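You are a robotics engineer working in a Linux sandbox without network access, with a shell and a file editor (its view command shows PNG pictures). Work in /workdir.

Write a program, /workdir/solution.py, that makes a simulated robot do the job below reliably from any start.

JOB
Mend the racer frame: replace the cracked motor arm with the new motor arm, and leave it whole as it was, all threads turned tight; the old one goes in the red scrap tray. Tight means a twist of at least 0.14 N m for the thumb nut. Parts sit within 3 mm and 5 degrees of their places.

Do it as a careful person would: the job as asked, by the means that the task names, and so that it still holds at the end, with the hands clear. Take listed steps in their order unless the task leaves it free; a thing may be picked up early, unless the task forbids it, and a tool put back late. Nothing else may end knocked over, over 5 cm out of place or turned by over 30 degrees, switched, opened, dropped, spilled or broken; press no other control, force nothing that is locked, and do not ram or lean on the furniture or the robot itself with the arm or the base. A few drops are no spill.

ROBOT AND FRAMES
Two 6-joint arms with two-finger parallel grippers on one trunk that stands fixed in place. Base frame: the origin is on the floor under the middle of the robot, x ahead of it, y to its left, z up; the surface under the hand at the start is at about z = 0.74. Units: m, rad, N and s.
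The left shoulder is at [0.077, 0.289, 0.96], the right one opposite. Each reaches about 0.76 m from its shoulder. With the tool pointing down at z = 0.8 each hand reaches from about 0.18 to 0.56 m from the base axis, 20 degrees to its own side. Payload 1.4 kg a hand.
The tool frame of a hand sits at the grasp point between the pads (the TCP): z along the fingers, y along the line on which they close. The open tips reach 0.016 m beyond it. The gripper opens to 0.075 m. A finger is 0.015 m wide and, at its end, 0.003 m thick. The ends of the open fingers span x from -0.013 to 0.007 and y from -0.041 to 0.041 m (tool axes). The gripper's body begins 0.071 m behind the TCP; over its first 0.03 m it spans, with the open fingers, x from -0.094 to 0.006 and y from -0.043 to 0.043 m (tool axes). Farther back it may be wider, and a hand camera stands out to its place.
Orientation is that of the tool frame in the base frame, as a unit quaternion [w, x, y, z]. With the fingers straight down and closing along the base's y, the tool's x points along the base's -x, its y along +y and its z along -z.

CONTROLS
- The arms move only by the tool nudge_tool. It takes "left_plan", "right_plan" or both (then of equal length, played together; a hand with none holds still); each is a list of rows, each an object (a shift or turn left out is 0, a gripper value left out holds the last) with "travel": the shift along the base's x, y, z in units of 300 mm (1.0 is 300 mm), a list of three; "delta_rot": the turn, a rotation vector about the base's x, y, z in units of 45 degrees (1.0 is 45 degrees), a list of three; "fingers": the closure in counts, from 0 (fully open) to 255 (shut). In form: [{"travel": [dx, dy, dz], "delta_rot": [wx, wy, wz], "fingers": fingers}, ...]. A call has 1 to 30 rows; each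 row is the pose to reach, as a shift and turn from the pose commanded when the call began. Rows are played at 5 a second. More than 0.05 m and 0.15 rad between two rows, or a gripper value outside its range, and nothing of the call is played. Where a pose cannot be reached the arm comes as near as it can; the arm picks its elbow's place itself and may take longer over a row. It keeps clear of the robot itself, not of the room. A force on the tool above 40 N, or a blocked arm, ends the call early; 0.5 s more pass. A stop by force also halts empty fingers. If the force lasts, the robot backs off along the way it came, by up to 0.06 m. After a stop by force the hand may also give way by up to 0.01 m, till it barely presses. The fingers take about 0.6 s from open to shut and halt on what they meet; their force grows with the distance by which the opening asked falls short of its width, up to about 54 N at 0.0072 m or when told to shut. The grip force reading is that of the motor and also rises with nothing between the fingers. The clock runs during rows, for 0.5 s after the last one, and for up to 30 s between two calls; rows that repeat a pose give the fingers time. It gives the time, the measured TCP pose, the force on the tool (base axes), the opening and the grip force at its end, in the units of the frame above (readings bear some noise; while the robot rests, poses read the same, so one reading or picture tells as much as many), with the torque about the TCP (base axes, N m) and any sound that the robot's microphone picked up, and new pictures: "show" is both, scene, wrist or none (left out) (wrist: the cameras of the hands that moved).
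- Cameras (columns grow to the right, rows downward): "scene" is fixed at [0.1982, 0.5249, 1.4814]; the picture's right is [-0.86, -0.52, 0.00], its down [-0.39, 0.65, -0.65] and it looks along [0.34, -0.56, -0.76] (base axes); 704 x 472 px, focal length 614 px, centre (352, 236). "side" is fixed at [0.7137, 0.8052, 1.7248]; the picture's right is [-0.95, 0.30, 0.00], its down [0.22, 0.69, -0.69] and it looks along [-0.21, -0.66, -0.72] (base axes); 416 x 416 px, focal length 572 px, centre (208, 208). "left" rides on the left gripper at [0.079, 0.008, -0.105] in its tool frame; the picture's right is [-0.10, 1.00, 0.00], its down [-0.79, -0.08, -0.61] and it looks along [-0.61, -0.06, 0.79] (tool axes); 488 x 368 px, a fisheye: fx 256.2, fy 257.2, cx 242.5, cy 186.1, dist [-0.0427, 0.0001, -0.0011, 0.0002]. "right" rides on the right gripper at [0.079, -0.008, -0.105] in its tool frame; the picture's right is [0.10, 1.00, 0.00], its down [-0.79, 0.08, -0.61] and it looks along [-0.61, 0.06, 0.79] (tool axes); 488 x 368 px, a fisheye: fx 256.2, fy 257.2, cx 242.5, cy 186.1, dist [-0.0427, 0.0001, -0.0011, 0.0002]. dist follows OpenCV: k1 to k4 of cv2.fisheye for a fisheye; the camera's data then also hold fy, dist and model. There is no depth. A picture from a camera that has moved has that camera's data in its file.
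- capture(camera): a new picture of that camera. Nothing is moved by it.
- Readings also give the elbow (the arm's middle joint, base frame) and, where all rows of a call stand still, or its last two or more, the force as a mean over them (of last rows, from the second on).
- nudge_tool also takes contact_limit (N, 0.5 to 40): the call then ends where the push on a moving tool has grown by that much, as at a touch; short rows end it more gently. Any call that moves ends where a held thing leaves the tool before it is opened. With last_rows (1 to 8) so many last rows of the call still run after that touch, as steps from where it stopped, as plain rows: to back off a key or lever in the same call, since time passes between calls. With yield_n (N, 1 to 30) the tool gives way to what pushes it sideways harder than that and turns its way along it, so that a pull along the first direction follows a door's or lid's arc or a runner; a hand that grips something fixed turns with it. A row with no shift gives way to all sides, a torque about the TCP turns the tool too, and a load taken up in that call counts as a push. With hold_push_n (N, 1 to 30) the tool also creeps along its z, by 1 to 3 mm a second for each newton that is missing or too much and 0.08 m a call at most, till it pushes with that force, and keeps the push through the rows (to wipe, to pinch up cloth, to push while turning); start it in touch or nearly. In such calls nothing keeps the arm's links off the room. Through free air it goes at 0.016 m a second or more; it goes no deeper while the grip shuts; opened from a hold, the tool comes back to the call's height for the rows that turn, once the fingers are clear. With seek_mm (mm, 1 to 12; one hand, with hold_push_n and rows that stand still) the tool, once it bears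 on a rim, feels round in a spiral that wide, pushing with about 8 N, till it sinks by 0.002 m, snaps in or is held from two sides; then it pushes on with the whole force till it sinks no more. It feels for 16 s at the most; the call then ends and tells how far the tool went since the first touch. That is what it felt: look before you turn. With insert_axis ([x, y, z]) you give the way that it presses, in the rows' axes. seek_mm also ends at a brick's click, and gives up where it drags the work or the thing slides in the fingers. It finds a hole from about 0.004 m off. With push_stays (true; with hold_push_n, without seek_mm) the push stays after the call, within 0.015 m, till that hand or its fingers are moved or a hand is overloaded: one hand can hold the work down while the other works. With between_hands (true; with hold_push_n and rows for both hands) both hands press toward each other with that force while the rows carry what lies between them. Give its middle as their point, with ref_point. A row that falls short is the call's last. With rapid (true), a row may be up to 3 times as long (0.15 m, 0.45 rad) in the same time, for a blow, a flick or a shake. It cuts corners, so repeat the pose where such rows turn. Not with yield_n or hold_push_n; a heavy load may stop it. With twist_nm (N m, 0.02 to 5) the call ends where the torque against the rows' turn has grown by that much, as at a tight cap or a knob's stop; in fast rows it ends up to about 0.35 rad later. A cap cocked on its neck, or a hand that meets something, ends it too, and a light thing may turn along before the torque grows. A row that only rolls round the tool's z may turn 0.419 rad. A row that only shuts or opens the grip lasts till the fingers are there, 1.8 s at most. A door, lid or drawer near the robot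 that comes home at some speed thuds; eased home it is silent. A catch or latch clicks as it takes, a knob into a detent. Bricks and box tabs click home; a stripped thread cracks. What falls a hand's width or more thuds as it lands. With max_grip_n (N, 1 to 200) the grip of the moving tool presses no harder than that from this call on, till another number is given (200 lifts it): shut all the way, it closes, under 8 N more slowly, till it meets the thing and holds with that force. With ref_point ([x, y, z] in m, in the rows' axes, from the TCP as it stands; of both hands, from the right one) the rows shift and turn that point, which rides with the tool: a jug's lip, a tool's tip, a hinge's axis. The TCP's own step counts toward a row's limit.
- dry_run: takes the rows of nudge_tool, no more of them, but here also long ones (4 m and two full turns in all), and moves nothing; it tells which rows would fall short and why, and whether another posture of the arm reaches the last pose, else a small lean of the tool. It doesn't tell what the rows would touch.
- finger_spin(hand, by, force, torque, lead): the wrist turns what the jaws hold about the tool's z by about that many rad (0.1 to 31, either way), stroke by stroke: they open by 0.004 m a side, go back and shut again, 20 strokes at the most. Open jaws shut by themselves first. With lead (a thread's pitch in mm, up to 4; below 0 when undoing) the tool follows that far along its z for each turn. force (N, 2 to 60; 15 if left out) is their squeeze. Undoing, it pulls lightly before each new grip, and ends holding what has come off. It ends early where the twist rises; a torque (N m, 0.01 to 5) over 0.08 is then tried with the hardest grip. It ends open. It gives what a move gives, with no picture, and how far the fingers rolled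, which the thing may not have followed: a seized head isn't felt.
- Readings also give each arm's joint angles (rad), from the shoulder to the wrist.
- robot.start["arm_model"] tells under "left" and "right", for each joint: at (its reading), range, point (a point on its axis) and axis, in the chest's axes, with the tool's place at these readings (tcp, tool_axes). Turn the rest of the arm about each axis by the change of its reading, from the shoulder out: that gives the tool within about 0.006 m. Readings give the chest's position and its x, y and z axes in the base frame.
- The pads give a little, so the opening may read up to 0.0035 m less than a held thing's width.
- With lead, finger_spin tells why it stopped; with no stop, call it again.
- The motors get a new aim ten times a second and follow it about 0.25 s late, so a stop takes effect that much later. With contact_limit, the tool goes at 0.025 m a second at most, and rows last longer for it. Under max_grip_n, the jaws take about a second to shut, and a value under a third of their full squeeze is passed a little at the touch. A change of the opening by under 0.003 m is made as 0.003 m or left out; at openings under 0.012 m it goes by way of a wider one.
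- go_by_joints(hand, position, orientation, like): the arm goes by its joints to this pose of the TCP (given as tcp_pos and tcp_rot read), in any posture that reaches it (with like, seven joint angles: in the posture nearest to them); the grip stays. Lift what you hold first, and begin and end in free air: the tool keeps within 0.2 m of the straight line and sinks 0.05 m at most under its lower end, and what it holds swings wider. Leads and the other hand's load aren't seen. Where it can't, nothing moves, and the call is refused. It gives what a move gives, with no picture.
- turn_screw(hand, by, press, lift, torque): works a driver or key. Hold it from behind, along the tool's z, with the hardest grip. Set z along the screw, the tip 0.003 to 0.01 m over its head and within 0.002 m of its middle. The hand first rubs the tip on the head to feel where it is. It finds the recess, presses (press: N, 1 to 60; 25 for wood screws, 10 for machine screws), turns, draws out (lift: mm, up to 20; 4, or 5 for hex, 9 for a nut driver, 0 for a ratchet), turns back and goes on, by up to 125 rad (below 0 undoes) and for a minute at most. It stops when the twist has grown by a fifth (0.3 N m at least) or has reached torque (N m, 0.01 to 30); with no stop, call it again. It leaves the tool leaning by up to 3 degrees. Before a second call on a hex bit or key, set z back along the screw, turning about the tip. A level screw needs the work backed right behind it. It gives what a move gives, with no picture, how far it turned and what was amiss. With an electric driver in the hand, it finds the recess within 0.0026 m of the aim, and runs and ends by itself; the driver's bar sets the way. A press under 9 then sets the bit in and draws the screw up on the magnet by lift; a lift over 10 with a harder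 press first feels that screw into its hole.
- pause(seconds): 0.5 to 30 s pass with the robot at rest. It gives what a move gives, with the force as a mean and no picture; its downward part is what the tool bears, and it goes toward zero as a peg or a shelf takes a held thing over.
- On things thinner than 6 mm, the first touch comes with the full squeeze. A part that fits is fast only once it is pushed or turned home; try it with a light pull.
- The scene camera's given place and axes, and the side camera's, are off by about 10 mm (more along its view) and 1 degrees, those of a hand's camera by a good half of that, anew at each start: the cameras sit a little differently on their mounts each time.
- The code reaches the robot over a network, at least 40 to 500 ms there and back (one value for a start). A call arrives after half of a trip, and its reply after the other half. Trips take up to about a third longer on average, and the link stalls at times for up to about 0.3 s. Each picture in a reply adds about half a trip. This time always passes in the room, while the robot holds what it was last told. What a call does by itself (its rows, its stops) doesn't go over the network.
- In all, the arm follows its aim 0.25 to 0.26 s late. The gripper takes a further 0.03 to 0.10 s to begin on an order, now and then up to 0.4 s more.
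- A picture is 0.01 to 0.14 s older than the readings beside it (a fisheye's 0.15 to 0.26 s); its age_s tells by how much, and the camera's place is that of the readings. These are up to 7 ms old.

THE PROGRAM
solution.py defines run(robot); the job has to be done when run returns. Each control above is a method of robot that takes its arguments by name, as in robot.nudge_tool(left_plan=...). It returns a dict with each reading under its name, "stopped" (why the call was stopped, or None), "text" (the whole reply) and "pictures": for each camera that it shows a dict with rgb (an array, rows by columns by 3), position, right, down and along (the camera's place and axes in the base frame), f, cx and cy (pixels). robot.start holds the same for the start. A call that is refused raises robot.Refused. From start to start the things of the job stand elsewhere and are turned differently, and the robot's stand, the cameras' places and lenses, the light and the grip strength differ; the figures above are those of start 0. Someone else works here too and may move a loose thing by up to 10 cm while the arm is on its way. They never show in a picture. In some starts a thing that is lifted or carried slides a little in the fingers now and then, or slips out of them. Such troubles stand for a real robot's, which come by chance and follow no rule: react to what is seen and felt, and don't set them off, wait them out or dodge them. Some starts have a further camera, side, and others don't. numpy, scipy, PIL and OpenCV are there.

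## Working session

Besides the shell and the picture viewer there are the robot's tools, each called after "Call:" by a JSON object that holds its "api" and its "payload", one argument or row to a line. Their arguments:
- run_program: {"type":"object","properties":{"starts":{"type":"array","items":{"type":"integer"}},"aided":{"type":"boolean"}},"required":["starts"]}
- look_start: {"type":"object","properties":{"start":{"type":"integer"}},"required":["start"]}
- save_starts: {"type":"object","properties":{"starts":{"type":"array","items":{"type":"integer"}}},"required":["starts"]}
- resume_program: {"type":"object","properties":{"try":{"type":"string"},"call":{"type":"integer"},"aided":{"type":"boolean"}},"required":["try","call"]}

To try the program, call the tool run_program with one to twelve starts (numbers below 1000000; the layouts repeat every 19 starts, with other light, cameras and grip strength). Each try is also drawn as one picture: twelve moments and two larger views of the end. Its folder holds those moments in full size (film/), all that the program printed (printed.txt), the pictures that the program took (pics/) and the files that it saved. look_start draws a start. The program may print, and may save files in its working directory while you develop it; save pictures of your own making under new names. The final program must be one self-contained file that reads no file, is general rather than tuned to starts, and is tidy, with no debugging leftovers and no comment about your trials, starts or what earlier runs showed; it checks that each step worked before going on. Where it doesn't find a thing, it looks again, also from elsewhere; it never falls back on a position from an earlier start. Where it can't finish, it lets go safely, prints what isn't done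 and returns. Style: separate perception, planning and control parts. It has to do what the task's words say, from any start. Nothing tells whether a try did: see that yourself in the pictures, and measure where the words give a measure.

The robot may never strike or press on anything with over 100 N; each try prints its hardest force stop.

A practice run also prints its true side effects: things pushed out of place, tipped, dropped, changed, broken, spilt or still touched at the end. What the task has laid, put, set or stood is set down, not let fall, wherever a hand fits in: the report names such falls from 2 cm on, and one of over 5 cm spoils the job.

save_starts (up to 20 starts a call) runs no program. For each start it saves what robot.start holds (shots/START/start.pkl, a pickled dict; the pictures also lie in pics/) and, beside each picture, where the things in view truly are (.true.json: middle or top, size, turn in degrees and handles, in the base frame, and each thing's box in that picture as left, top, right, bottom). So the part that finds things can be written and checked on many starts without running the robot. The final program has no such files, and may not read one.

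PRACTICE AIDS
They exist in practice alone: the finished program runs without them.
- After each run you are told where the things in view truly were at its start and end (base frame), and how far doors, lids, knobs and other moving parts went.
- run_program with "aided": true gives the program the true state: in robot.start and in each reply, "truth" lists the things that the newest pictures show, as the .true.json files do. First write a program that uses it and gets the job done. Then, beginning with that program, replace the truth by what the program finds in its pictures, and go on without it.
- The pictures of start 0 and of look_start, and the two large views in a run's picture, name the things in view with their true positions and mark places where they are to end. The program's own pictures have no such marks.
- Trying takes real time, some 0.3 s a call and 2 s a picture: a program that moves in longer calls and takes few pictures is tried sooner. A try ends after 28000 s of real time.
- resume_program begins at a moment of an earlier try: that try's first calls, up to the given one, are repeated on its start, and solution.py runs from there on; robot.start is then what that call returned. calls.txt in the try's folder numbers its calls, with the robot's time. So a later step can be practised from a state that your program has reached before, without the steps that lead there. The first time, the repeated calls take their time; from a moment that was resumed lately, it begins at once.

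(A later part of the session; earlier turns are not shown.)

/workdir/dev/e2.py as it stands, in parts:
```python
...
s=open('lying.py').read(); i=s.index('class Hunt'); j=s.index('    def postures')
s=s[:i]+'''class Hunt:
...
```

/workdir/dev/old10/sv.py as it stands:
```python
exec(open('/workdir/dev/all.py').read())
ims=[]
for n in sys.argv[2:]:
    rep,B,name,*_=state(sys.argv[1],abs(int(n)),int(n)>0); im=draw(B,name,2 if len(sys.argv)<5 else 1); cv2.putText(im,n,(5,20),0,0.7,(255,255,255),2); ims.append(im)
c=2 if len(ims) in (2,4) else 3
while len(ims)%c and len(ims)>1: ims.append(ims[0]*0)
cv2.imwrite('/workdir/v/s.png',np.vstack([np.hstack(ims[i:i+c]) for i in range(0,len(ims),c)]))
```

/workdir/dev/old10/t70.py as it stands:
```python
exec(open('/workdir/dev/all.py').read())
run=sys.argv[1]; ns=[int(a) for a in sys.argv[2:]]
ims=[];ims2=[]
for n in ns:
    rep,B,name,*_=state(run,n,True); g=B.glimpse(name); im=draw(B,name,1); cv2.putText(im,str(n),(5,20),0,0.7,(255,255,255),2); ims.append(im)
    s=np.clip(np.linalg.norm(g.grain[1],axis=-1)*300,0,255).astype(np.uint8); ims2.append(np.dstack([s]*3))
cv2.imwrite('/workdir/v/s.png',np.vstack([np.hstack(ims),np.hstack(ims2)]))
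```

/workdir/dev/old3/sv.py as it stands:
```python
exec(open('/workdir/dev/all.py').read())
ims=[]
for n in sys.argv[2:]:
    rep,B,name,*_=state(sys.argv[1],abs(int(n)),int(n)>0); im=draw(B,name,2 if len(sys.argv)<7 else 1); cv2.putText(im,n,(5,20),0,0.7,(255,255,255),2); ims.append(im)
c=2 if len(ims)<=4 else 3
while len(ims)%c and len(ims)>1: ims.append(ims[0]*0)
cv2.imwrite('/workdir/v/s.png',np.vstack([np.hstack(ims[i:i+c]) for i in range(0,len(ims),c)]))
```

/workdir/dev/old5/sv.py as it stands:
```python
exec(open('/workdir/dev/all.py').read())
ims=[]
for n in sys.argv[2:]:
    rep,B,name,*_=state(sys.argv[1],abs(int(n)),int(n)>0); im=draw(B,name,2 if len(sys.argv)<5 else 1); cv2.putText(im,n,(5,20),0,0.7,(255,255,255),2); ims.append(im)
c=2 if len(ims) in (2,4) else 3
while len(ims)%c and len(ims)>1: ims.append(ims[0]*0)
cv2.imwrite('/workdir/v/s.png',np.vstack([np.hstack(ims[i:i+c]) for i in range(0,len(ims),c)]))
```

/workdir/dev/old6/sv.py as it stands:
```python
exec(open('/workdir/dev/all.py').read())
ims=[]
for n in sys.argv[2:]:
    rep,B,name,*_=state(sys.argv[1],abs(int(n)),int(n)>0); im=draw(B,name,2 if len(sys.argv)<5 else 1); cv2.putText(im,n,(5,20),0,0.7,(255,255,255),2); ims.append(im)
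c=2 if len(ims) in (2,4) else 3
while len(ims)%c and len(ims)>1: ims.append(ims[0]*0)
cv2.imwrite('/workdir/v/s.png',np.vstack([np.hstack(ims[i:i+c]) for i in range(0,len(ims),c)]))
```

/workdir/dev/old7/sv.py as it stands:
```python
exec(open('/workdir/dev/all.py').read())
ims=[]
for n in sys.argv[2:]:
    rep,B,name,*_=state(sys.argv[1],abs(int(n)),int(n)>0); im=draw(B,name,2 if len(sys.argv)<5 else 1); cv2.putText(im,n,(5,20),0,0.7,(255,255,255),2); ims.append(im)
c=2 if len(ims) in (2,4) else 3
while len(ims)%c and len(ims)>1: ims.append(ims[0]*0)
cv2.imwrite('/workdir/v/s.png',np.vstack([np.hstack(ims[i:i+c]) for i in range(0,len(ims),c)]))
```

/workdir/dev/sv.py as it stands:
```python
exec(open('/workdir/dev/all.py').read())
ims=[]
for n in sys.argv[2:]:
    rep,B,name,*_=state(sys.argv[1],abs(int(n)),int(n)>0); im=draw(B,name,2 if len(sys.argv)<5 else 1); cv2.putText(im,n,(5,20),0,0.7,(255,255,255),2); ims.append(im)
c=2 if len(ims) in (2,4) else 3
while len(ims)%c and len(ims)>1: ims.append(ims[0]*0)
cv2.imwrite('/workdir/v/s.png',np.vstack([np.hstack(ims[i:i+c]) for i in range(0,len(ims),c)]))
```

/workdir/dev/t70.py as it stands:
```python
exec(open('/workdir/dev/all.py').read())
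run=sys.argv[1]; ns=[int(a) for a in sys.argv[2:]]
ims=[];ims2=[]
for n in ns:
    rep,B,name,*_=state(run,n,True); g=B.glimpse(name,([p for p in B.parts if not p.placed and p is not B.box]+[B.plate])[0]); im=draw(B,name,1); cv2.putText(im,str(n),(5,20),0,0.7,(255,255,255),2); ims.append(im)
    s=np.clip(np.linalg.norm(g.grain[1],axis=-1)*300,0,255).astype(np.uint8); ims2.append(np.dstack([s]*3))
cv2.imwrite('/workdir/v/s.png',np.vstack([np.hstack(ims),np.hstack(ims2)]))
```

```bash
cd /workdir/runs; grep -nE -A40 "STEP 4" 026_start156/dbg.txt | cut -c1-220 | head -110
```

```text
217:[138] ==== STEP 4 putting the cracked arm in the scrap tray
218-    search scene receiver box 0.54 [321. 201.   0.  80.   0.]
219-    search side receiver box 0.72 [318. 201.   0.  85.   0.]
220-    hold ('right', 180, 30)
221-[140] -- rest
222-[141] -- close_in
223-[142] ok  tip [491.1  80.   67.1  40.3] w34.2 F[-2.9 -2.9 -0.4] racer 878/1050 (crk 68/79) | crack true [482 100  40] y-133 t0 err [ 2.  -3.   0.5]
224-[143] ok  tip [483.9  96.2  28.5  46.5] w34.2 F[ 1.7  2.2 -0.5] racer 753/830 (crk 73/78) | crack true [482 100  40] y-133 t0 err [ 1.7 -3.5  0.5]
225-[144] ok  tip [486.3  98.   34.2  46.9] w34.2 F[-0.5 -0.9 -0.5] racer 842/922 (crk 72/78) | crack true [482 100  40] y-133 t0 err [ 1.7 -3.7  0.5]
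226-[145] ok  tip [486.3 101.8  40.1  47.2] w34.2 F[0.9 0.1 0. ] racer 885/961 (crk 78/80) | crack true [482 100  40] y-133 t0 err [ 1.7 -3.8  0.5]
227-[146] ok  tip [489.  104.7  32.6  47.3] w34.2 F[ 1.1  0.8 -0.2] racer 828/922 (crk 68/80) | crack true [482 100  40] y-133 t0 err [ 1.6 -3.9  0.5]
228-[147] ok  tip [488.1 103.6  28.6  47.2] w34.2 F[ 0.1 -0.1  1.2] racer 816/889 (crk 77/81) | crack true [482 100  40] y-133 t0 err [ 1.6 -4.1  0.5]
229-[148] ok  tip [487.2 101.6  24.5  47.1] w34.2 F[-3.4 -1.5  0.1] racer 773/818 (crk 67/78) | crack true [482 100  40] y-133 t0 err [ 1.5 -4.2  0.5]
230-[149] -- take_hold
231-[149] ok  tip [486.7 100.1  22.8  46.7] w15.1 F[-2.  -1.1  0.5] crk 68/81 !crk 66/72 racer 702/758 () held [  -1.5    0.7   22.7 -133.     0.3] | crack true [482 101  41] y-133 t0 err [ 0.9 -4.7 -0.5]
232-[149] -- draw_out
233-[150] height 23.8 racer lift -0.4 [([0.53, 0.15, 0.763], 0)]
234-[150] ok  tip [485.9  99.1  23.8  46.7] w15.1 F[ 0.3  0.  -0.5] crk 74/80 !crk 74/80 racer 716/755 () held [  -2.1   -0.4   23.1 -132.9    0.8] | crack true [481 100  41] y-133 t0 err [ 1.1 -4.8  0.5]
235-[151] height 23.3 racer lift -0.7 [([0.53, 0.15, 0.763], 0)]
236-[151] ok  tip [485.7  99.2  23.3  46.4] w15.1 F[ 0.2 -0.8  0.5] crk 74/82 !crk 75/81 racer 714/753 () held [  -1.9   -0.3   22.5 -133.1    0.9] | crack true [481 100  41] y-133 t0 err [ 0.9 -4.7  0. ]
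237-[152] height 23.1 racer lift -0.6 [([0.53, 0.15, 0.763], 0)]
238-[152] ok  tip [485.8  99.1  23.1  46.4] w15.1 F[1.6 2.1 0.4] crk 71/80 !crk 74/85 racer 708/748 () held [  -1.7    0.    22.4 -133.     0.8] | crack true [481 100  41] y-133 t0 err [ 0.9 -4.7 -0.2]
239-[153] height 23.0 racer lift -0.3 [([0.529, 0.15, 0.763], 0)]
240-[153] ok  tip [485.7  98.9  23.2  46.4] w15.1 F[ 3.3  2.6 -1.8] crk 70/81 !crk 72/85 racer 684/748 () held [  -1.7   -0.1   22.5 -132.9    0.8] | crack true [481 100  41] y-133 t0 err [ 0.9 -5.  -0.1]
241-[154] height 23.2 racer lift -0.2 [([0.529, 0.15, 0.763], 0)]
242-[154] ok  tip [485.8  98.9  23.3  46.4] w15.1 F[ 2.  2. -2.] crk 72/82 crk 80/86 racer 708/756 () held [  -1.5   -0.1   23.  -132.9    0.4] | crack true [481  99  41] y-133 t0 err [ 0.9 -4.1 -0.1]
243-[155] height 27.8 racer lift -0.2 [([0.53, 0.15, 0.763], 0)]
244-[155] ok  tip [486.4  99.2  27.6  46.5] w15.1 F[ 0.9  2.  -1.5] crk 72/80 crk 80/86 racer 720/777 () held [  -1.     0.4   27.6 -132.9    0.2] | crack true [482 100  46] y-133 t1 err [ 0.4 -4.8 -0.7]
245-[156] height 31.0 racer lift -0.2 [([0.53, 0.15, 0.763], 0)]
246-[156] ok  tip [483.1  98.3  31.3  46.6] w14.8 F[ 1.4  0.6 -1.5] crk 81/85 !crk 83/90 racer 717/783 () held [  -4.4   -0.4   30.7 -132.7    0.7] | crack true [479  99  49] y-133 t0 err [ 0.3 -4.6  0.1]
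247-[157] ok  tip [478.8  94.4  37.3  46.6] w14.8 F[ 1.8  2.6 -1. ] crk 85/90 !crk 82/90 racer 731/802 () held [  -8.7   -4.3   35.2 -132.6    2.1] | crack true [475  95  55] y-133 t2 err [ 0.3 -4.3  0.2]
248-[157] -- set_down
249-[158] ok  tip [530.1 -79.5  76.5  89.4] w14.8 F[-1.1 -0.5 -1.2] crk 98/115 crk 113/119 racer 377/437 () tray 182/206 held [   0.2 -162.9   77.1  -89.8    0.6] | crack true [530 -79  94] y-89 t1 err [ 0.1 -6.3  0.4]
250-[159] ok  tip [ 519.8 -106.    15.5   88.5] w14.8 F[ 0.6 -0.8 -0.7] !crk 54/114 !crk 50/114 !racer 50/79 () tray 289/389 held [  -8.8 -189.5   16.1  -90.7    0.8] | crack true [ 520 -103   33] y-90 t1 err [-0.2 -8.8 
251-[160] ok  tip [ 520.5 -105.4    8.6   87.8] w14.8 F[-1.3 -1.1  3.3] !crk 31/114 !crk 31/114 !racer 28/38 () tray 254/365 held [  -7.2 -188.9    9.4  -91.4    0.6] | crack true [ 521 -102   26] y-90 t0 err [-0.6 -9.2 
252-[160] -- let_go
253-[162] BAD tip [ 523.  -104.5   34.    88.1] w33.9 F[1.2 0.1 0. ] racer 66/110 () !crk 5/136 | crack true [ 521 -102   21] y-91 t0 err [-0.8 -9.1  0.5]
254-[162] -- wait
255-[163] BAD tip [ 523.4 -104.5   34.8   88.2] w33.9 F[ 1.  -0.3 -1.3] racer 66/118 () !crk 7/136 | crack true [ 521 -102   21] y-91 t0 err [-0.8 -9.1  0.5]
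256-[163] -- seek
257-[163] -- rest
--
335:[198] ==== STEP 4 putting the cracked arm in the scrap tray
336-[198] -- seek
337-[198] -- rest
338-[200] ok  tip [484.8 -83.8 154.7 -36.8] w74.8 F[-3.7 -2.4 -1. ] racer 459/515 ()
339-[200] -- rest
340-[201] ok  tip [ 519.2 -151.7  153.2   82.9] w74.8 F[-3.7 -0.6 -1.4] racer 538/632 ()
341-[201] -- rest
342-[202] ok  tip [ 483.8 -120.5  146.7   23.1] w74.8 F[1.3 0.7 0.1] racer 842/989 ()
343-[202]   hunt [ 520. -107.] 0.28 
344-[202] -- rest
345-[203] ok  tip [463.6  -5.8 140.7 -28.3] w74.8 F[-2.5 -2.8 -0.2] racer 1030/1121 ()
346-[203] -- rest
347-[204] ok  tip [504.6 -73.8 144.6  91.8] w74.8 F[-1.   0.4  0. ] racer 735/842 ()
348-[204] -- rest
349-[205] ok  tip [463.  -50.9 137.9  31.5] w74.8 F[ 2.6  2.  -0.9] racer 836/923 ()
350-[205]   hunt [500. -30.] 0.28 
351-[205] -- rest
352-[206] ok  tip [ 470.2 -176.9  140.9  -48. ] w74.8 F[ 0.1  0.4 -1.1] racer 77/77 ()
353-[206] -- rest
354-[207] ok  tip [ 488.1 -253.4  143.4   71. ] w74.8 F[-1.2 -1.  -0.4] racer 163/175 ()
355-[207] -- rest
356-[208] ok  tip [ 497.5 -208.   148.1   11.5] w74.8 F[-1.8 -1.  -0.1] racer 932/1084 ()
357-[208]   hunt [ 500. -210.] 0.28 
358-[208] -- rest
359-[209] ok  tip [292.3 -31.7 146.5 -11.3] w74.8 F[1.7 2.3 0.1] racer 436/491 ()
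360-[209] -- rest
361-[210] ok  tip [313.4 -72.3 143.1 108.6] w74.8 F[ 1.   1.  -0.4] racer 913/1041 ()
362-[210] -- rest
363-[211] ok  tip [297.9 -28.2 144.1  48.5] w74.8 F[-0.7 -1.2 -0.7] racer 140/140 ()
364-[211]   hunt [300. -30.] 0.28 
365-[211] -- rest
366-[212] ok  tip [ 269.8 -181.8  143.8  -39.3] w74.8 F[1.1 1.1 0.6] racer 367/370 ()
367-[212] -- rest
368-[213] ok  tip [ 297.6 -253.6  141.9   80.4] w74.8 F[-1.2  0.2  0.1] racer 93/94 ()
369-[213] -- rest
370-[214] ok  tip [ 333.8 -192.7  138.1   20.8] w74.8 F[-1.2 -1.3 -0.8] !racer 0/0 ()
371-[214]   hunt [ 300. -210.] 0.28 
372-[214] -- rest
373-[216] ok  tip [492.5 190.3 141.  -78.7] w75.1 F[-2.9  0.9  0.3] racer 1203/1330 ()
374-[216] -- rest
375-[217] ok  tip [466.7 119.2 142.4  41. ] w75.1 F[-1.9  0.9 -0.7] racer 1213/1320 ()
--
415:[233] ==== STEP 4 putting the cracked arm in the scrap tray
416-[233] -- seek
417-[233] -- rest
418-[235] ok  tip [486.5 -79.7 153.3 -36.8] w74.8 F[-4.8 -2.8 -1. ] racer 468/530 ()
419-[235] -- rest
420-[236] ok  tip [ 516.8 -150.3  150.1   82.8] w74.8 F[-1.4 -0.2 -0.2] racer 491/587 ()
421-[236] -- rest
422-[237] ok  tip [ 481.7 -123.   147.4   22.9] w74.8 F[ 1.6 -0.4  0.1] racer 871/999 ()
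423-[237]   hunt [ 520. -107.] 0.28 
424-[237] -- rest
425-[238] ok  tip [462.9  -7.9 141.  -28.5] w74.8 F[-1.  -2.9 -0.1] racer 996/1105 ()
426-[238] -- rest
427-[239] ok  tip [503.3 -73.2 147.8  91.9] w74.8 F[-0.8 -0.2  0.2] racer 750/860 ()
428-[239] -- rest
429-[240] ok  tip [462.6 -51.1 137.4  31.4] w74.8 F[2.3 2.1 0.3] racer 826/922 ()
430-[240]   hunt [500. -30.] 0.28 
431-[240] -- rest
432-[241] ok  tip [ 472.9 -177.   141.3  -48.1] w74.8 F[1.  0.8 0.4] racer 76/76 ()
433-[241] -- rest
434-[242] ok  tip [ 489.3 -253.   143.3   71.4] w74.8 F[-1.6  1.4 -0.3] racer 164/183 ()
435-[242] -- rest
436-[243] ok  tip [ 496.6 -209.5  147.8   11.6] w74.8 F[-2.5 -0.4 -0.2] racer 930/1077 ()
437-[243]   hunt [ 500. -210.] 0.28 
438-[243] -- rest
439-[244] ok  tip [290.1 -29.8 144.5 -11.2] w74.8 F[1.6 0.5 1.4] racer 415/482 ()
440-[244] -- rest
```

```bash
cd /workdir/dev; python3 sv.py 026_start156 158 159 162 200 201 202
```

```text
(no output)
```

View /workdir/v/s.png

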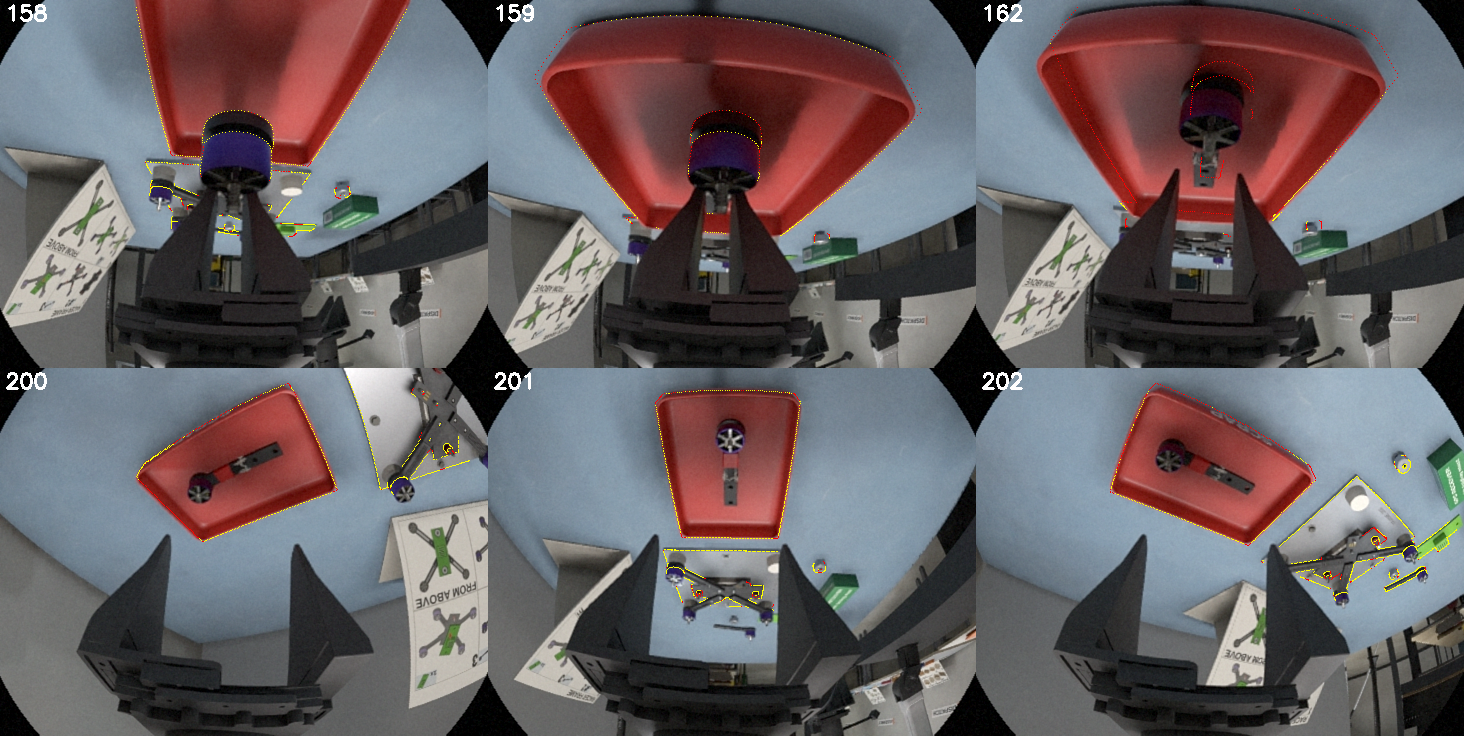

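```bash
cd /workdir/runs; for s in 159 160 161 164 167; do echo "=== $s"; grep -E "DROPPED|hunt|adopt|SETBACK|any_hold" 026_start$s/dbg.txt | cut -c1-200 | awk 'NR<=17'; done; grep -hE "(BAD|ok ).*crk.*true \[ ?[0-9]+ +-?[0-9]+ +2[01]\]" 02[3-6]_*/dbg.txt | grep -v held | sed -E 's/.*(BAD|ok ).*(!?crk [0-9]+\/[0-9]+).*/\1 \2/' | tr '\n' ';'
```

```text
=== 159
    any_hold ('left', 0, 30, 0)
[175] SETBACK the cracked motor arm slipped out of the fingers
[179]   hunt [ 512. -120.] 0.28 
[182]   hunt [ 500. -210.] 0.28 
[185]   hunt [500. -30.] 0.28 
[188]   hunt [ 300. -210.] 0.28 
[191]   hunt [300. -30.] 0.28 
[195]   hunt [500. 150.] 0.28 0.00 [476 115  40] t2; 0.00 [479  67  38] t25; 0.00 [475 105  48] t13;
[198]   hunt [300. 150.] 0.28 
[201]   hunt [500. 330.] 0.28 
[204]   hunt [300. 330.] 0.28 
[207]   hunt [500. 510.] 0.28 
[210]   hunt [300. 510.] 0.28 
[210] SETBACK the cracked motor arm is nowhere to be seen
[214]   hunt [ 507. -124.] 0.28 
[217]   hunt [ 500. -210.] 0.28 
[220]   hunt [500. -30.] 0.28 
=== 160
[52] DROPPED [('thumb nut', [0.451, 0.055, 0.754], 163.0, 180), ('thumb nut', [0.582, 0.05, 0.781], -89.0, 0)]
[53] DROPPED [('thumb nut', [0.451, 0.055, 0.754], 163.0, 180), ('thumb nut', [0.582, 0.05, 0.781], -89.0, 0)]
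[53] SETBACK the thumb nut slipped out of the fingers
[58]   hunt [483.  54.] 0.28 0.39 [461  59  13] t177;
[61]   hunt [461.  59.] 0.2 0.43 [462  59  12] t175;
    adopt [461.4  58.6  21.2  30.9 175. ]   | thumb true [451  55  14] y163 t180 err [10.5  4.3 -0.8]
    any_hold ('left', 22, 40, 107)
[68] SETBACK the fingers did not get around the thumb nut
[71]   hunt [461.  58.] 0.28 0.44 [462  60  11] t177;
[74]   hunt [462.  60.] 0.2 0.43 [462  59  12] t177;
    adopt [461.8  58.8  21.   -6.5 177.2]   | thumb true [451  55  14] y163 t180 err [10.6  4.1 -1. ]
    any_hold ('left', -14, 30, 113)
[80] SETBACK the fingers did not get around the thumb nut
[83]   hunt [462.  59.] 0.28 0.39 [462  60  12] t179;
[86]   hunt [462.  60.] 0.2 0.46 [462  60  12] t178;
    adopt [461.8  59.5  20.9  25.9 178.2]   | thumb true [451  55  14] y163 t180 err [10.6  4.7 -1.1]
    any_hold ('left', -144, -25, 115)
=== 161
[83] DROPPED [('thumb nut', [0.324, 0.139, 0.748], -95.0, 0), ('thumb nut', [0.503, 0.172, 0.78], -120.0, 162)]
[84] DROPPED [('thumb nut', [0.324, 0.139, 0.748], -95.0, 0), ('thumb nut', [0.503, 0.172, 0.78], -120.0, 162)]
[84] SETBACK the thumb nut slipped out of the fingers
[89]   hunt [536. 194.] 0.28 0.11 [513 147  13] t69; 0.09 [514 174  35] t28;
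[92]   hunt [500. 150.] 0.28 0.12 [510 173  41] t62; 0.11 [403 182  13] t87; 0.10 [390 208  17] t76;
[95]   hunt [510. 173.] 0.2 0.13 [516 177  35] t146;
[98]   hunt [500. 330.] 0.28 0.10 [485 300  13] t95; 0.08 [488 286  13] t81; 0.07 [472 318   8] t57;
[102]   hunt [500. -30.] 0.28 
[106]   hunt [300. 150.] 0.28 0.17 [384 209  14] t68; 0.13 [397 205  14] t122; 0.12 [280 175   9] t91;
[109]   hunt [384. 209.] 0.2 0.10 [391 180  14] t87; 0.08 [390 222  13] t89;
[112]   hunt [280. 175.] 0.2 0.08 [281 177  12] t150;
[115]   hunt [300. 330.] 0.28 0.11 [383 224  13] t121; 0.06 [389 301  16] t96; 0.06 [403 202  13] t154;
[118]   hunt [500. 510.] 0.28 0.12 [627 409  11] t152; 0.06 [607 409  11] t57; 0.04 [642 433   8] t160;
[122]   hunt [300. -30.] 0.28 0.10 [405 -82  14] t109; 0.08 [399   2  12] t76; 0.06 [400 -95  13] t73;
[126]   hunt [300. 510.] 0.28 
[130]   hunt [ 500. -210.] 0.28 0.06 [ 429 -171    8] t52; 0.06 [ 443 -166   12] t137; 0.00 [ 407 -156   14] t114;
[133]   hunt [ 300. -210.] 0.28 0.04 [ 394 -113   13] t97; 0.03 [ 406 -133   12] t76; 0.03 [ 393 -135   14] t122;
=== 164
    any_hold ('left', -1, 10, 0)
[153] DROPPED [('motor arm', [0.53, 0.052, 0.78], -43.0, 0), ('motor arm', [0.529, 0.149, 0.78], 44.0, 0), ('motor arm', [0.43, 0.149, 0.78], 136.0, 0), ('motor arm', [0.479, 0.011, 0.754], -117.0, 93
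[154] DROPPED [('motor arm', [0.53, 0.052, 0.78], -43.0, 0), ('motor arm', [0.529, 0.149, 0.78], 44.0, 0), ('motor arm', [0.43, 0.149, 0.78], 136.0, 0), ('motor arm', [0.479, 0.011, 0.754], -117.0, 93
[154] SETBACK the motor arm slipped out of the fingers
[158]   hunt [428.  50.] 0.28 0.51 [438 -15  14] t133; 0.49 [451 -25  18] t22;
[161]   hunt [438. -15.] 0.2 0.66 [458 -29  14] t92; 0.43 [441 -20  19] t62; 0.27 [435  -6  60] t76;
[164]   hunt [451. -25.] 0.2 0.66 [458 -28  15] t91; 0.47 [437 -17  15] t92; 0.27 [439  -7  61] t81;
[168]   hunt [500. -30.] 0.28 0.74 [458 -29  13] t92; 0.59 [438 -18  13] t91;
[172]   hunt [500. 150.] 0.28 0.18 [422 158  52] t11; 0.15 [419 162  40] t163; 0.15 [426 148  44] t69;
[176]   hunt [300. -30.] 0.28 
[180]   hunt [300. 150.] 0.28 
[184]   hunt [ 500. -210.] 0.28 
[188]   hunt [500. 330.] 0.28 
[192]   hunt [ 300. -210.] 0.28 
[196]   hunt [300. 330.] 0.28 
[199]   hunt [500. 510.] 0.28 
[202]   hunt [300. 510.] 0.28 
=== 167
    any_hold ('left', 0, 10, 0)
    any_hold ('left', -55, 10, 0)
[198] DROPPED [('clamp plate', [0.478, 0.164, 0.786], -90.0, 20)]
[199] DROPPED [('clamp plate', [0.478, 0.164, 0.786], -90.0, 20)]
[199] SETBACK the clamp plate slipped out of the fingers
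[203]   hunt [483. 156.] 0.28 0.51 [484 165  38] t27; 0.24 [454 164  32] t18; 0.22 [529 168  28] t21;
[206]   hunt [484. 165.] 0.2 0.56 [483 166  41] t18;
    adopt [482.9 164.4  36.3   0.6  17.6] parent  | clamp true [478 164  46] y-90 t20 err [ 4.9  3.4 -0.2]
    any_hold ('left', 1, 10, 0)
[322] DROPPED [('thumb nut', [0.428, 0.151, 0.781], -87.0, 0), ('thumb nut', [0.535, 0.139, 0.781], -20.0, 3)]
[323] DROPPED [('thumb nut', [0.428, 0.151, 0.781], -87.0, 0), ('thumb nut', [0.535, 0.139, 0.781], -20.0, 3)]
[323] SETBACK the thumb nut slipped out of the fingers
[328]   hunt [541. 147.] 0.28 0.12 [544 141  42] t11; 0.08 [478 253  14] t98; 0.06 [544 240  17] t87;
[331]   hunt [544. 141.] 0.2 0.14 [547 141  43] t35; 0.08 [571 158  20] t76;
[334]   hunt [500. 150.] 0.28 0.13 [398 159  14] t102; 0.09 [389 139  15] t108; 0.06 [402 137  13] t78;
[337]   hunt [398. 159.] 0.2 0.10 [398 170  15] t101; 0.07 [382 136  10] t63; 0.05 [390 154  13] t81;
[341]   hunt [500. -30.] 0.28 0.09 [508  48  12] t134; 0.08 [476  50  12] t62; 0.08 [532  30  10] t43;
ok  crk 97/135;ok  crk 98/156;ok  crk 73/110;ok  crk 102/134;ok  crk 107/166;ok  crk 101/165;ok  crk 104/154;ok  crk 108/154;ok  crk 93/143;ok  crk 78/137;ok  crk 65/113;ok  crk 95/156;BAD crk 0/0;BAD crk 0/0;ok  crk 90/133;ok  crk 109/167;ok  crk 102/165;ok  crk 109/163;ok  crk 100/159;ok  crk 114/164;ok  crk 110/163;ok  crk 108/163;ok  crk 101/157;ok  crk 112/163;ok  crk 105/155;ok  crk 106/156;ok  crk 77/111;BAD crk 5/136;BAD crk 7/136;ok  crk 93/159;ok  crk 85/131;ok  crk 108/146;ok  crk 99/167;ok  crk 80/124;ok  crk 92/158;ok  crk 99/132;BAD crk 72/137;ok  crk 81/136;
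```

```bash
cd /workdir/dev; grep -B12 -m1 "slipped" ../runs/026_start159/dbg.txt | cut -c1-250; python3 sv.py 026_start159 177 178 179;  cp ../v/s.png ../v/a.png; python3 sv.py 026_start160 59 60 61; cp ../v/s.png ../v/b.png; python3 t70.py 026_start161 93 94 95; cp ../v/s.png ../v/c.png; python3 t70.py 026_start167 329 330 331; python3 -c "
import cv2,numpy as np
a=[cv2.imread('/workdir/v/%s.png'%k) for k in 'abcs']; cv2.imwrite('/workdir/v/a.png',np.vstack(a[:2])); cv2.imwrite('/workdir/v/b.png',np.vstack(a[2:]))"
```

```text
[170] height 24.1 racer lift 0.4 [([0.53, 0.05, 0.763], 0)]
[170] ok  tip [496.5  -0.8  27.5  45.8] w15.1 F[-0.7 -0.2 -1.6] crk 67/72 !crk 67/73 racer 690/754 () held [  -0.7   -0.9   24.1 -133.8    0.7] | crack true [482  -1  42] y-133 t0 err [ 9.4 -5.3  0.4]
[171] height 28.7 racer lift 0.9 [([0.53, 0.05, 0.763], 0)]
[171] ok  tip [496.3  -1.   32.3  45.7] w15.1 F[-1.2 -1.3  0. ] crk 68/73 !crk 70/72 racer 707/768 () held [  -0.9   -1.1   29.1 -133.9    0.5] | crack true [481  -2  47] y-133 t0 err [10.1 -4.5  0.2]
[172] height 29.6 racer lift 0.6 [([0.53, 0.05, 0.763], 0)]
[172] ok  tip [494.5  -2.1  33.5  45.6] w15.1 F[-0.7 -0.2 -2.4] crk 69/74 !crk 69/73 racer 692/769 () held [  -2.6   -2.3   29.7 -133.8    1.1] | crack true [480  -2  48] y-133 t1 err [ 9.3 -5.6  0.4]
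[173] height 33.7 racer lift 0.8 [([0.53, 0.05, 0.763], 0)]
[173] ok  tip [496.4  -1.1  37.4  45.5] w15.1 F[ 1.8  0.8 -1.4] crk 68/73 !crk 70/73 racer 715/786 () held [  -0.6   -1.4   34.2 -133.9    0.6] | crack true [482  -1  52] y-134 t0 err [ 9.  -5.6  0.3]
[174] ok  tip [493.7  -2.9  44.8  45.4] w15.1 F[ 1.9  1.1 -1.4] crk 76/82 !crk 83/87 racer 735/827 () held [  -3.2   -3.3   40.8 -134.     1.4] | crack true [479  -3  59] y-134 t1 err [ 9.6 -5.3  0.9]
[174] -- set_down
   [175] STOPPED stopped in row 13 (right hand): the held thing left the tool; the commanded pose is now the measured one
   [175] > stopped in row 13 (right hand): the held thing left the tool; the commanded pose is now the measured one
[175] SETBACK the cracked motor arm slipped out of the fingers
```

View /workdir/v/a.png

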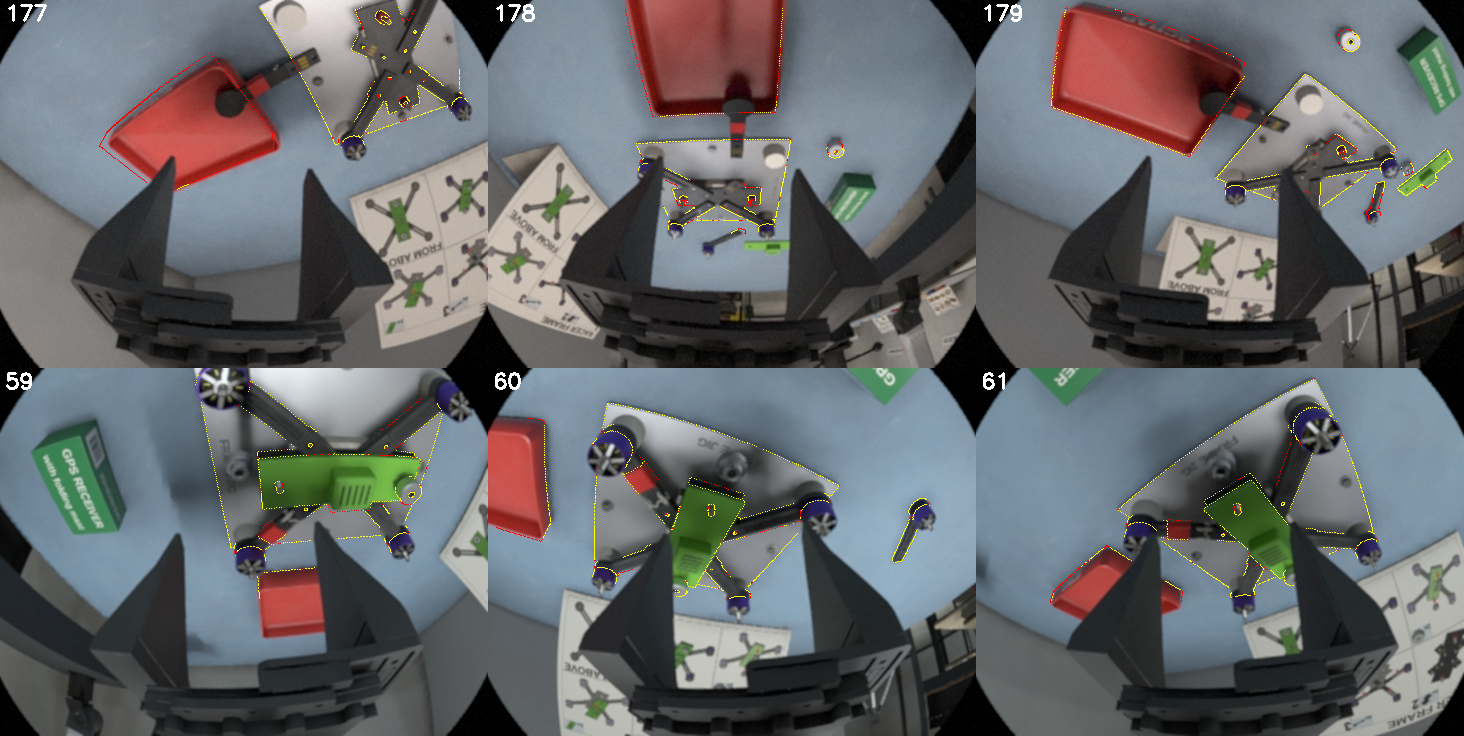

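View /workdir/v/b.png

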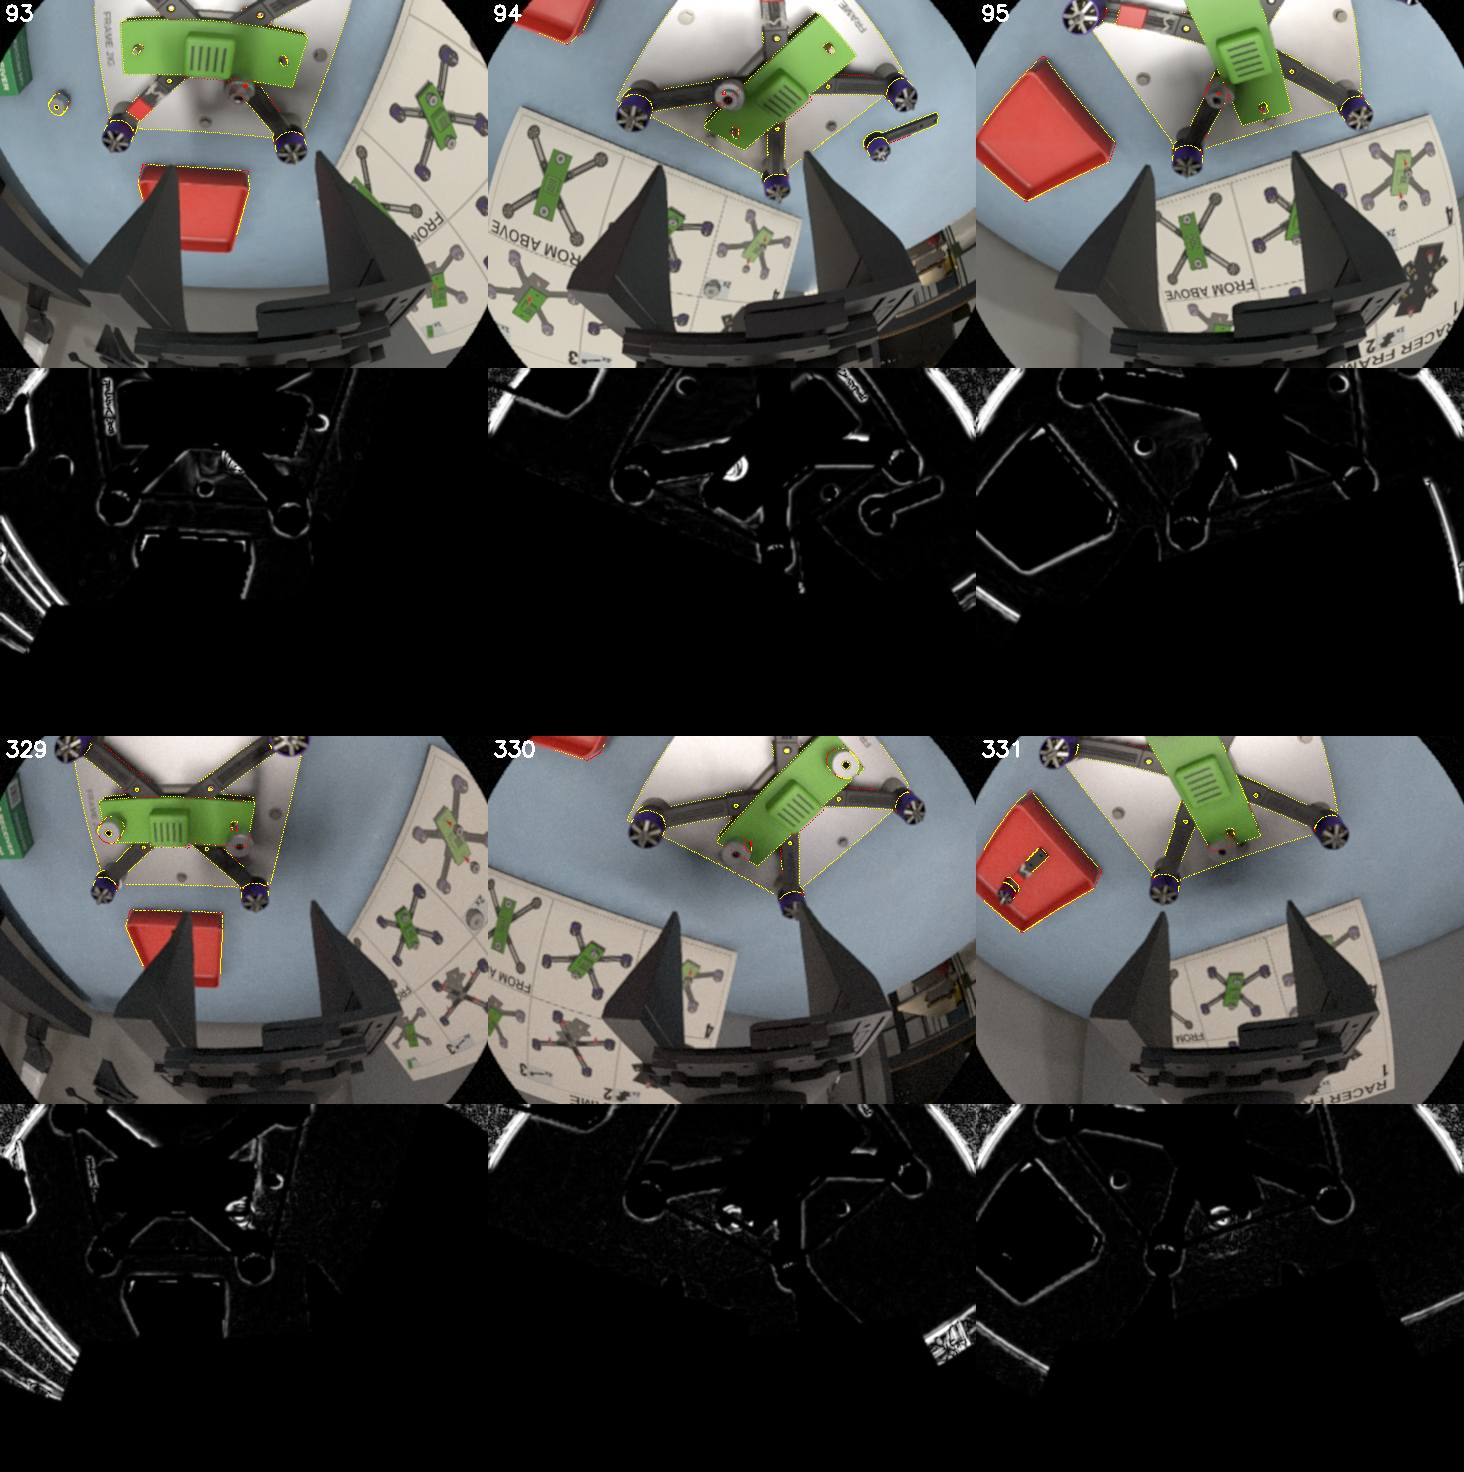

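```bash
cd /workdir/dev; sed -n '/any_hold/,$p' ../runs/026_start160/dbg.txt | grep -E "tip|any_hold" | grep -v "w74\|w75" | cut -c1-150 | head -40; python3 sv.py 026_start160 64 65 68 77 79 80; sed -n '/adopt/,$p' ../runs/026_start164/dbg.txt | grep -E "tip|any_hold|adopt|SETB" | grep -v "w74\|w75" | cut -c1-170 | head -24
```

```text
    any_hold ('left', 22, 40, 107)
[65] ok  tip [465.6  60.1  76.3  19.9] w32.8 F[ 1.8 -2.1 -0.9] racer 968/1126 (crk 53/88 n1 10/10 plate 151/181) n0 32/48 | thumb true [451  55  14] y
[66] ok  tip [463.7  62.   42.   20.6] w32.8 F[-1.1  0.7  0.3] racer 652/807 (crk 66/91 plate 112/125) n0 47/68 | thumb true [451  55  14] y163 t180 e
[67] ok  tip [463.9  61.1  46.   19.5] w32.8 F[-0.9  1.1  0.6] racer 669/823 (crk 67/93 plate 113/130) n0 46/68 | thumb true [451  55  14] y163 t180 e
[68] ok  tip [465.3  59.9  33.4  16.5] w32.5 F[-6.   1.8 10.5] racer 539/656 (crk 53/69 plate 76/97) n0 48/58 | thumb true [451  55  14] y163 t180 err
    any_hold ('left', -14, 30, 113)
[78] ok  tip [462.1  59.2  77.6 -15.9] w33.3 F[ 1.8 -0.7  0.6] racer 1016/1163 (crk 82/115 n1 17/25 plate 169/182) n0 29/44 | thumb true [451  55  14]
[79] ok  tip [463.3  57.2  45.5 -14.9] w33.3 F[-0.4 -0.6  0.5] racer 755/920 (crk 76/114 n1 4/4 plate 48/80) n0 49/63 | thumb true [451  55  14] y163 
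[80] ok  tip [465.4  58.4  30.6 -16.2] w33.5 F[-5.   0.7 11.3] racer 621/771 (crk 83/121 plate 41/56) n0 38/51 | thumb true [451  55  14] y163 t180 er
    any_hold ('left', -144, -25, 115)
[90] ok  tip [ 463.2   65.    76.5 -143.7] w33.0 F[-0.3  0.9  0.5] racer 1065/1134 (crk 75/77 n1 84/108 plate 122/139) n0 31/51 | thumb true [451  55 
[91] ok  tip [ 467.4   57.8   45.  -144.9] w33.0 F[-0.4  0.9  0.6] racer 935/989 (crk 59/59 n1 14/20 plate 113/131) !n0 13/56 | thumb true [451  55  1
[92] ok  tip [ 466.7   58.4   37.3 -145.5] w32.5 F[-5.9  0.6  9. ] racer 867/911 (crk 44/45 n1 12/14 plate 115/130) n0 72/78 | thumb true [451  55  14
    any_hold ('left', -60, 15, 128)
[102] ok  tip [461.9  60.2  80.3 -60. ] w33.5 F[0.3 0.2 0.1] racer 1020/1171 (crk 36/56 n1 80/95 plate 137/161) n0 23/37 | thumb true [451  55  14] y1
[103] ok  tip [460.6  59.9  43.6 -59.2] w33.5 F[-0.4  0.8  0.4] racer 799/897 (crk 17/32 n1 17/18 plate 92/105) n0 21/37 | thumb true [451  55  14] y1
[104] ok  tip [461.3  59.   37.  -58.6] w33.3 F[-4.2  1.2 11.1] racer 734/837 (crk 14/27 plate 75/96) n0 21/38 | thumb true [451  55  14] y163 t180 er
    any_hold ('right', 153, -25, 120)
[115] ok  tip [477.7  62.6  82.6 157.5] w32.5 F[-1.4 -1.6 -0.1] racer 924/1180 (crk 70/99 n1 61/94 plate 93/134) n0 51/52 | thumb true [451  55  14] y
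[116] ok  tip [461.4  59.9  43.1 154.4] w32.5 F[-0.2  0.3  0.5] racer 835/866 (crk 110/114 plate 93/104) n0 40/41 | thumb true [451  55  14] y163 t180
[117] ok  tip [463.8  63.1  34.5 154.6] w32.2 F[-4.  -1.9  6.5] racer 820/842 (crk 112/115 plate 85/97) n0 45/49 | thumb true [451  55  14] y163 t180 
    adopt [ 496.3   78.    13.6 -117.6   90.8]   | motor true [479  11  14] y-117 t93 err [ 0.6 -2.7  0.5]
    any_hold ('right', -28, 0, 51)
[207] ok  tip [458.2 -26.5  78.5 -27.5] w40.5 F[-4.2 -3.4 -0.6] racer 916/1025 () new 142/201 | motor true [479  11  14] y-117 t93 err [ 0.7 -3.4  0.3]
[208] ok  tip [457.1 -27.5  39.4 -27.5] w40.5 F[1.6 1.1 0.4] racer 676/778 () new 130/181 | motor true [479  11  14] y-117 t93 err [ 0.7 -3.3 -0.4]
[209] ok  tip [455.  -30.9  30.2 -27.6] w40.5 F[ 2.4  1.  -1.1] racer 597/673 () new 122/177 | motor true [479  11  14] y-117 t93 err [ 0.7 -3.5 -0.9]
[210] ok  tip [459.9 -30.4  42.4 -27.9] w40.5 F[ 2.3  1.8 -0.2] racer 753/845 () new 126/174 | motor true [479  11  14] y-117 t93 err [ 0.8 -3.5 -1.1]
[211] ok  tip [462.7 -25.1  13.4 -27.8] w40.5 F[1.5 0.9 2.6] racer 509/599 () new 104/160 | motor true [479  11  14] y-117 t93 err [ 0.6 -3.8 -0.9]
[212] ok  tip [462.5 -25.5  13.4 -27.8] w40.5 F[-0.2  0.2  3.1] racer 507/593 () new 109/159 | motor true [479  11  14] y-117 t93 err [ 0.6 -3.8 -1. ]
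[213] ok  tip [462.5 -25.2  12.3 -27.6] w40.5 F[-0.2  1.   3.9] racer 475/573 () new 102/158 | motor true [479  11  14] y-117 t93 err [ 0.6 -3.8 -0.7]
[214] ok  tip [462.4 -25.2  12.1 -27.6] w40.5 F[0.5 0.9 5.3] racer 487/571 () new 98/159 | motor true [479  11  14] y-117 t93 err [ 0.5 -3.9 -0.8]
[214] SETBACK the fingers did not get around the motor arm
    adopt [ 497.1   76.8   10.8 -117.8   91.6]   | motor true [479  11  14] y-117 t93 err [ 1.2 -3.8 -1.3]
    any_hold ('right', -28, 0, 52)
[226] ok  tip [464.2 -26.3  77.2 -27.8] w40.5 F[-0.3 -0.4 -0.7] racer 930/1026 () new 143/195 | motor true [479  11  14] y-117 t93 err [ 1.  -3.6 -1.4]
[227] ok  tip [457.4 -30.5  34.9 -27.4] w40.5 F[1.5 0.  0.4] racer 659/753 () new 124/174 | motor true [479  11  14] y-117 t93 err [ 1.1 -3.5 -2.1]
[228] ok  tip [454.7 -30.1  31.  -27.4] w40.5 F[2.7 1.8 0.1] racer 631/717 () new 117/169 | motor true [479  11  14] y-117 t93 err [ 1.2 -3.5 -2.3]
[229] ok  tip [460.3 -27.8  41.4 -27.1] w40.5 F[ 0.2  0.4 -0.1] racer 744/874 () new 120/167 | motor true [479  11  14] y-117 t93 err [ 1.3 -3.5 -2. ]
[230] ok  tip [463.3 -25.8  12.2 -27.2] w40.5 F[-2.1  0.1  1.5] racer 507/598 () new 101/154 | motor true [479  11  14] y-117 t93 err [ 1.1 -3.8 -1.9]
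[231] ok  tip [463.5 -25.8  12.  -27.2] w40.5 F[-1.2  0.5  4.8] racer 504/597 () new 98/155 | motor true [479  11  14] y-117 t93 err [ 1.1 -3.8 -1.7]
[231] SETBACK the fingers did not get around the motor arm
    adopt [ 496.6   77.1   12.  -117.7   91.2]   | motor true [479  11  14] y-117 t93 err [ 0.8 -3.5 -0.5]
    any_hold ('right', -28, 0, 51)
[243] ok  tip [462.5 -27.1  79.8 -27.8] w40.5 F[-2.7 -2.7  0.1] racer 947/1031 () new 153/202 | motor true [479  11  14] y-117 t93 err [ 0.8 -3.4 -0.8]
[244] ok  tip [457.7 -30.1  35.6 -27.7] w40.5 F[3.6 2.5 0.5] racer 650/752 () new 123/179 | motor true [479  11  14] y-117 t93 err [ 0.8 -3.3 -1.1]Traceback (most recent call last):
  File "/workdir/dev/sv.py", line 4, in <module>
    rep,B,name,*_=state(sys.argv[1],abs(int(n)),int(n)>0); im=draw(B,name,2 if len(sys.argv)<5 else 1); cv2.putText(im,n,(5,20),0,0.7,(255,255,255),2); ims.append(im)
                  ~~~~~^^^^^^^^^^^^^^^^^^^^^^^^^^^^^^^^^^
  File "<string>", line 18, in state
FileNotFoundError: [Errno 2] No such file or directory: '/workdir/runs/026_start160/snaps/0064.pkl'
```

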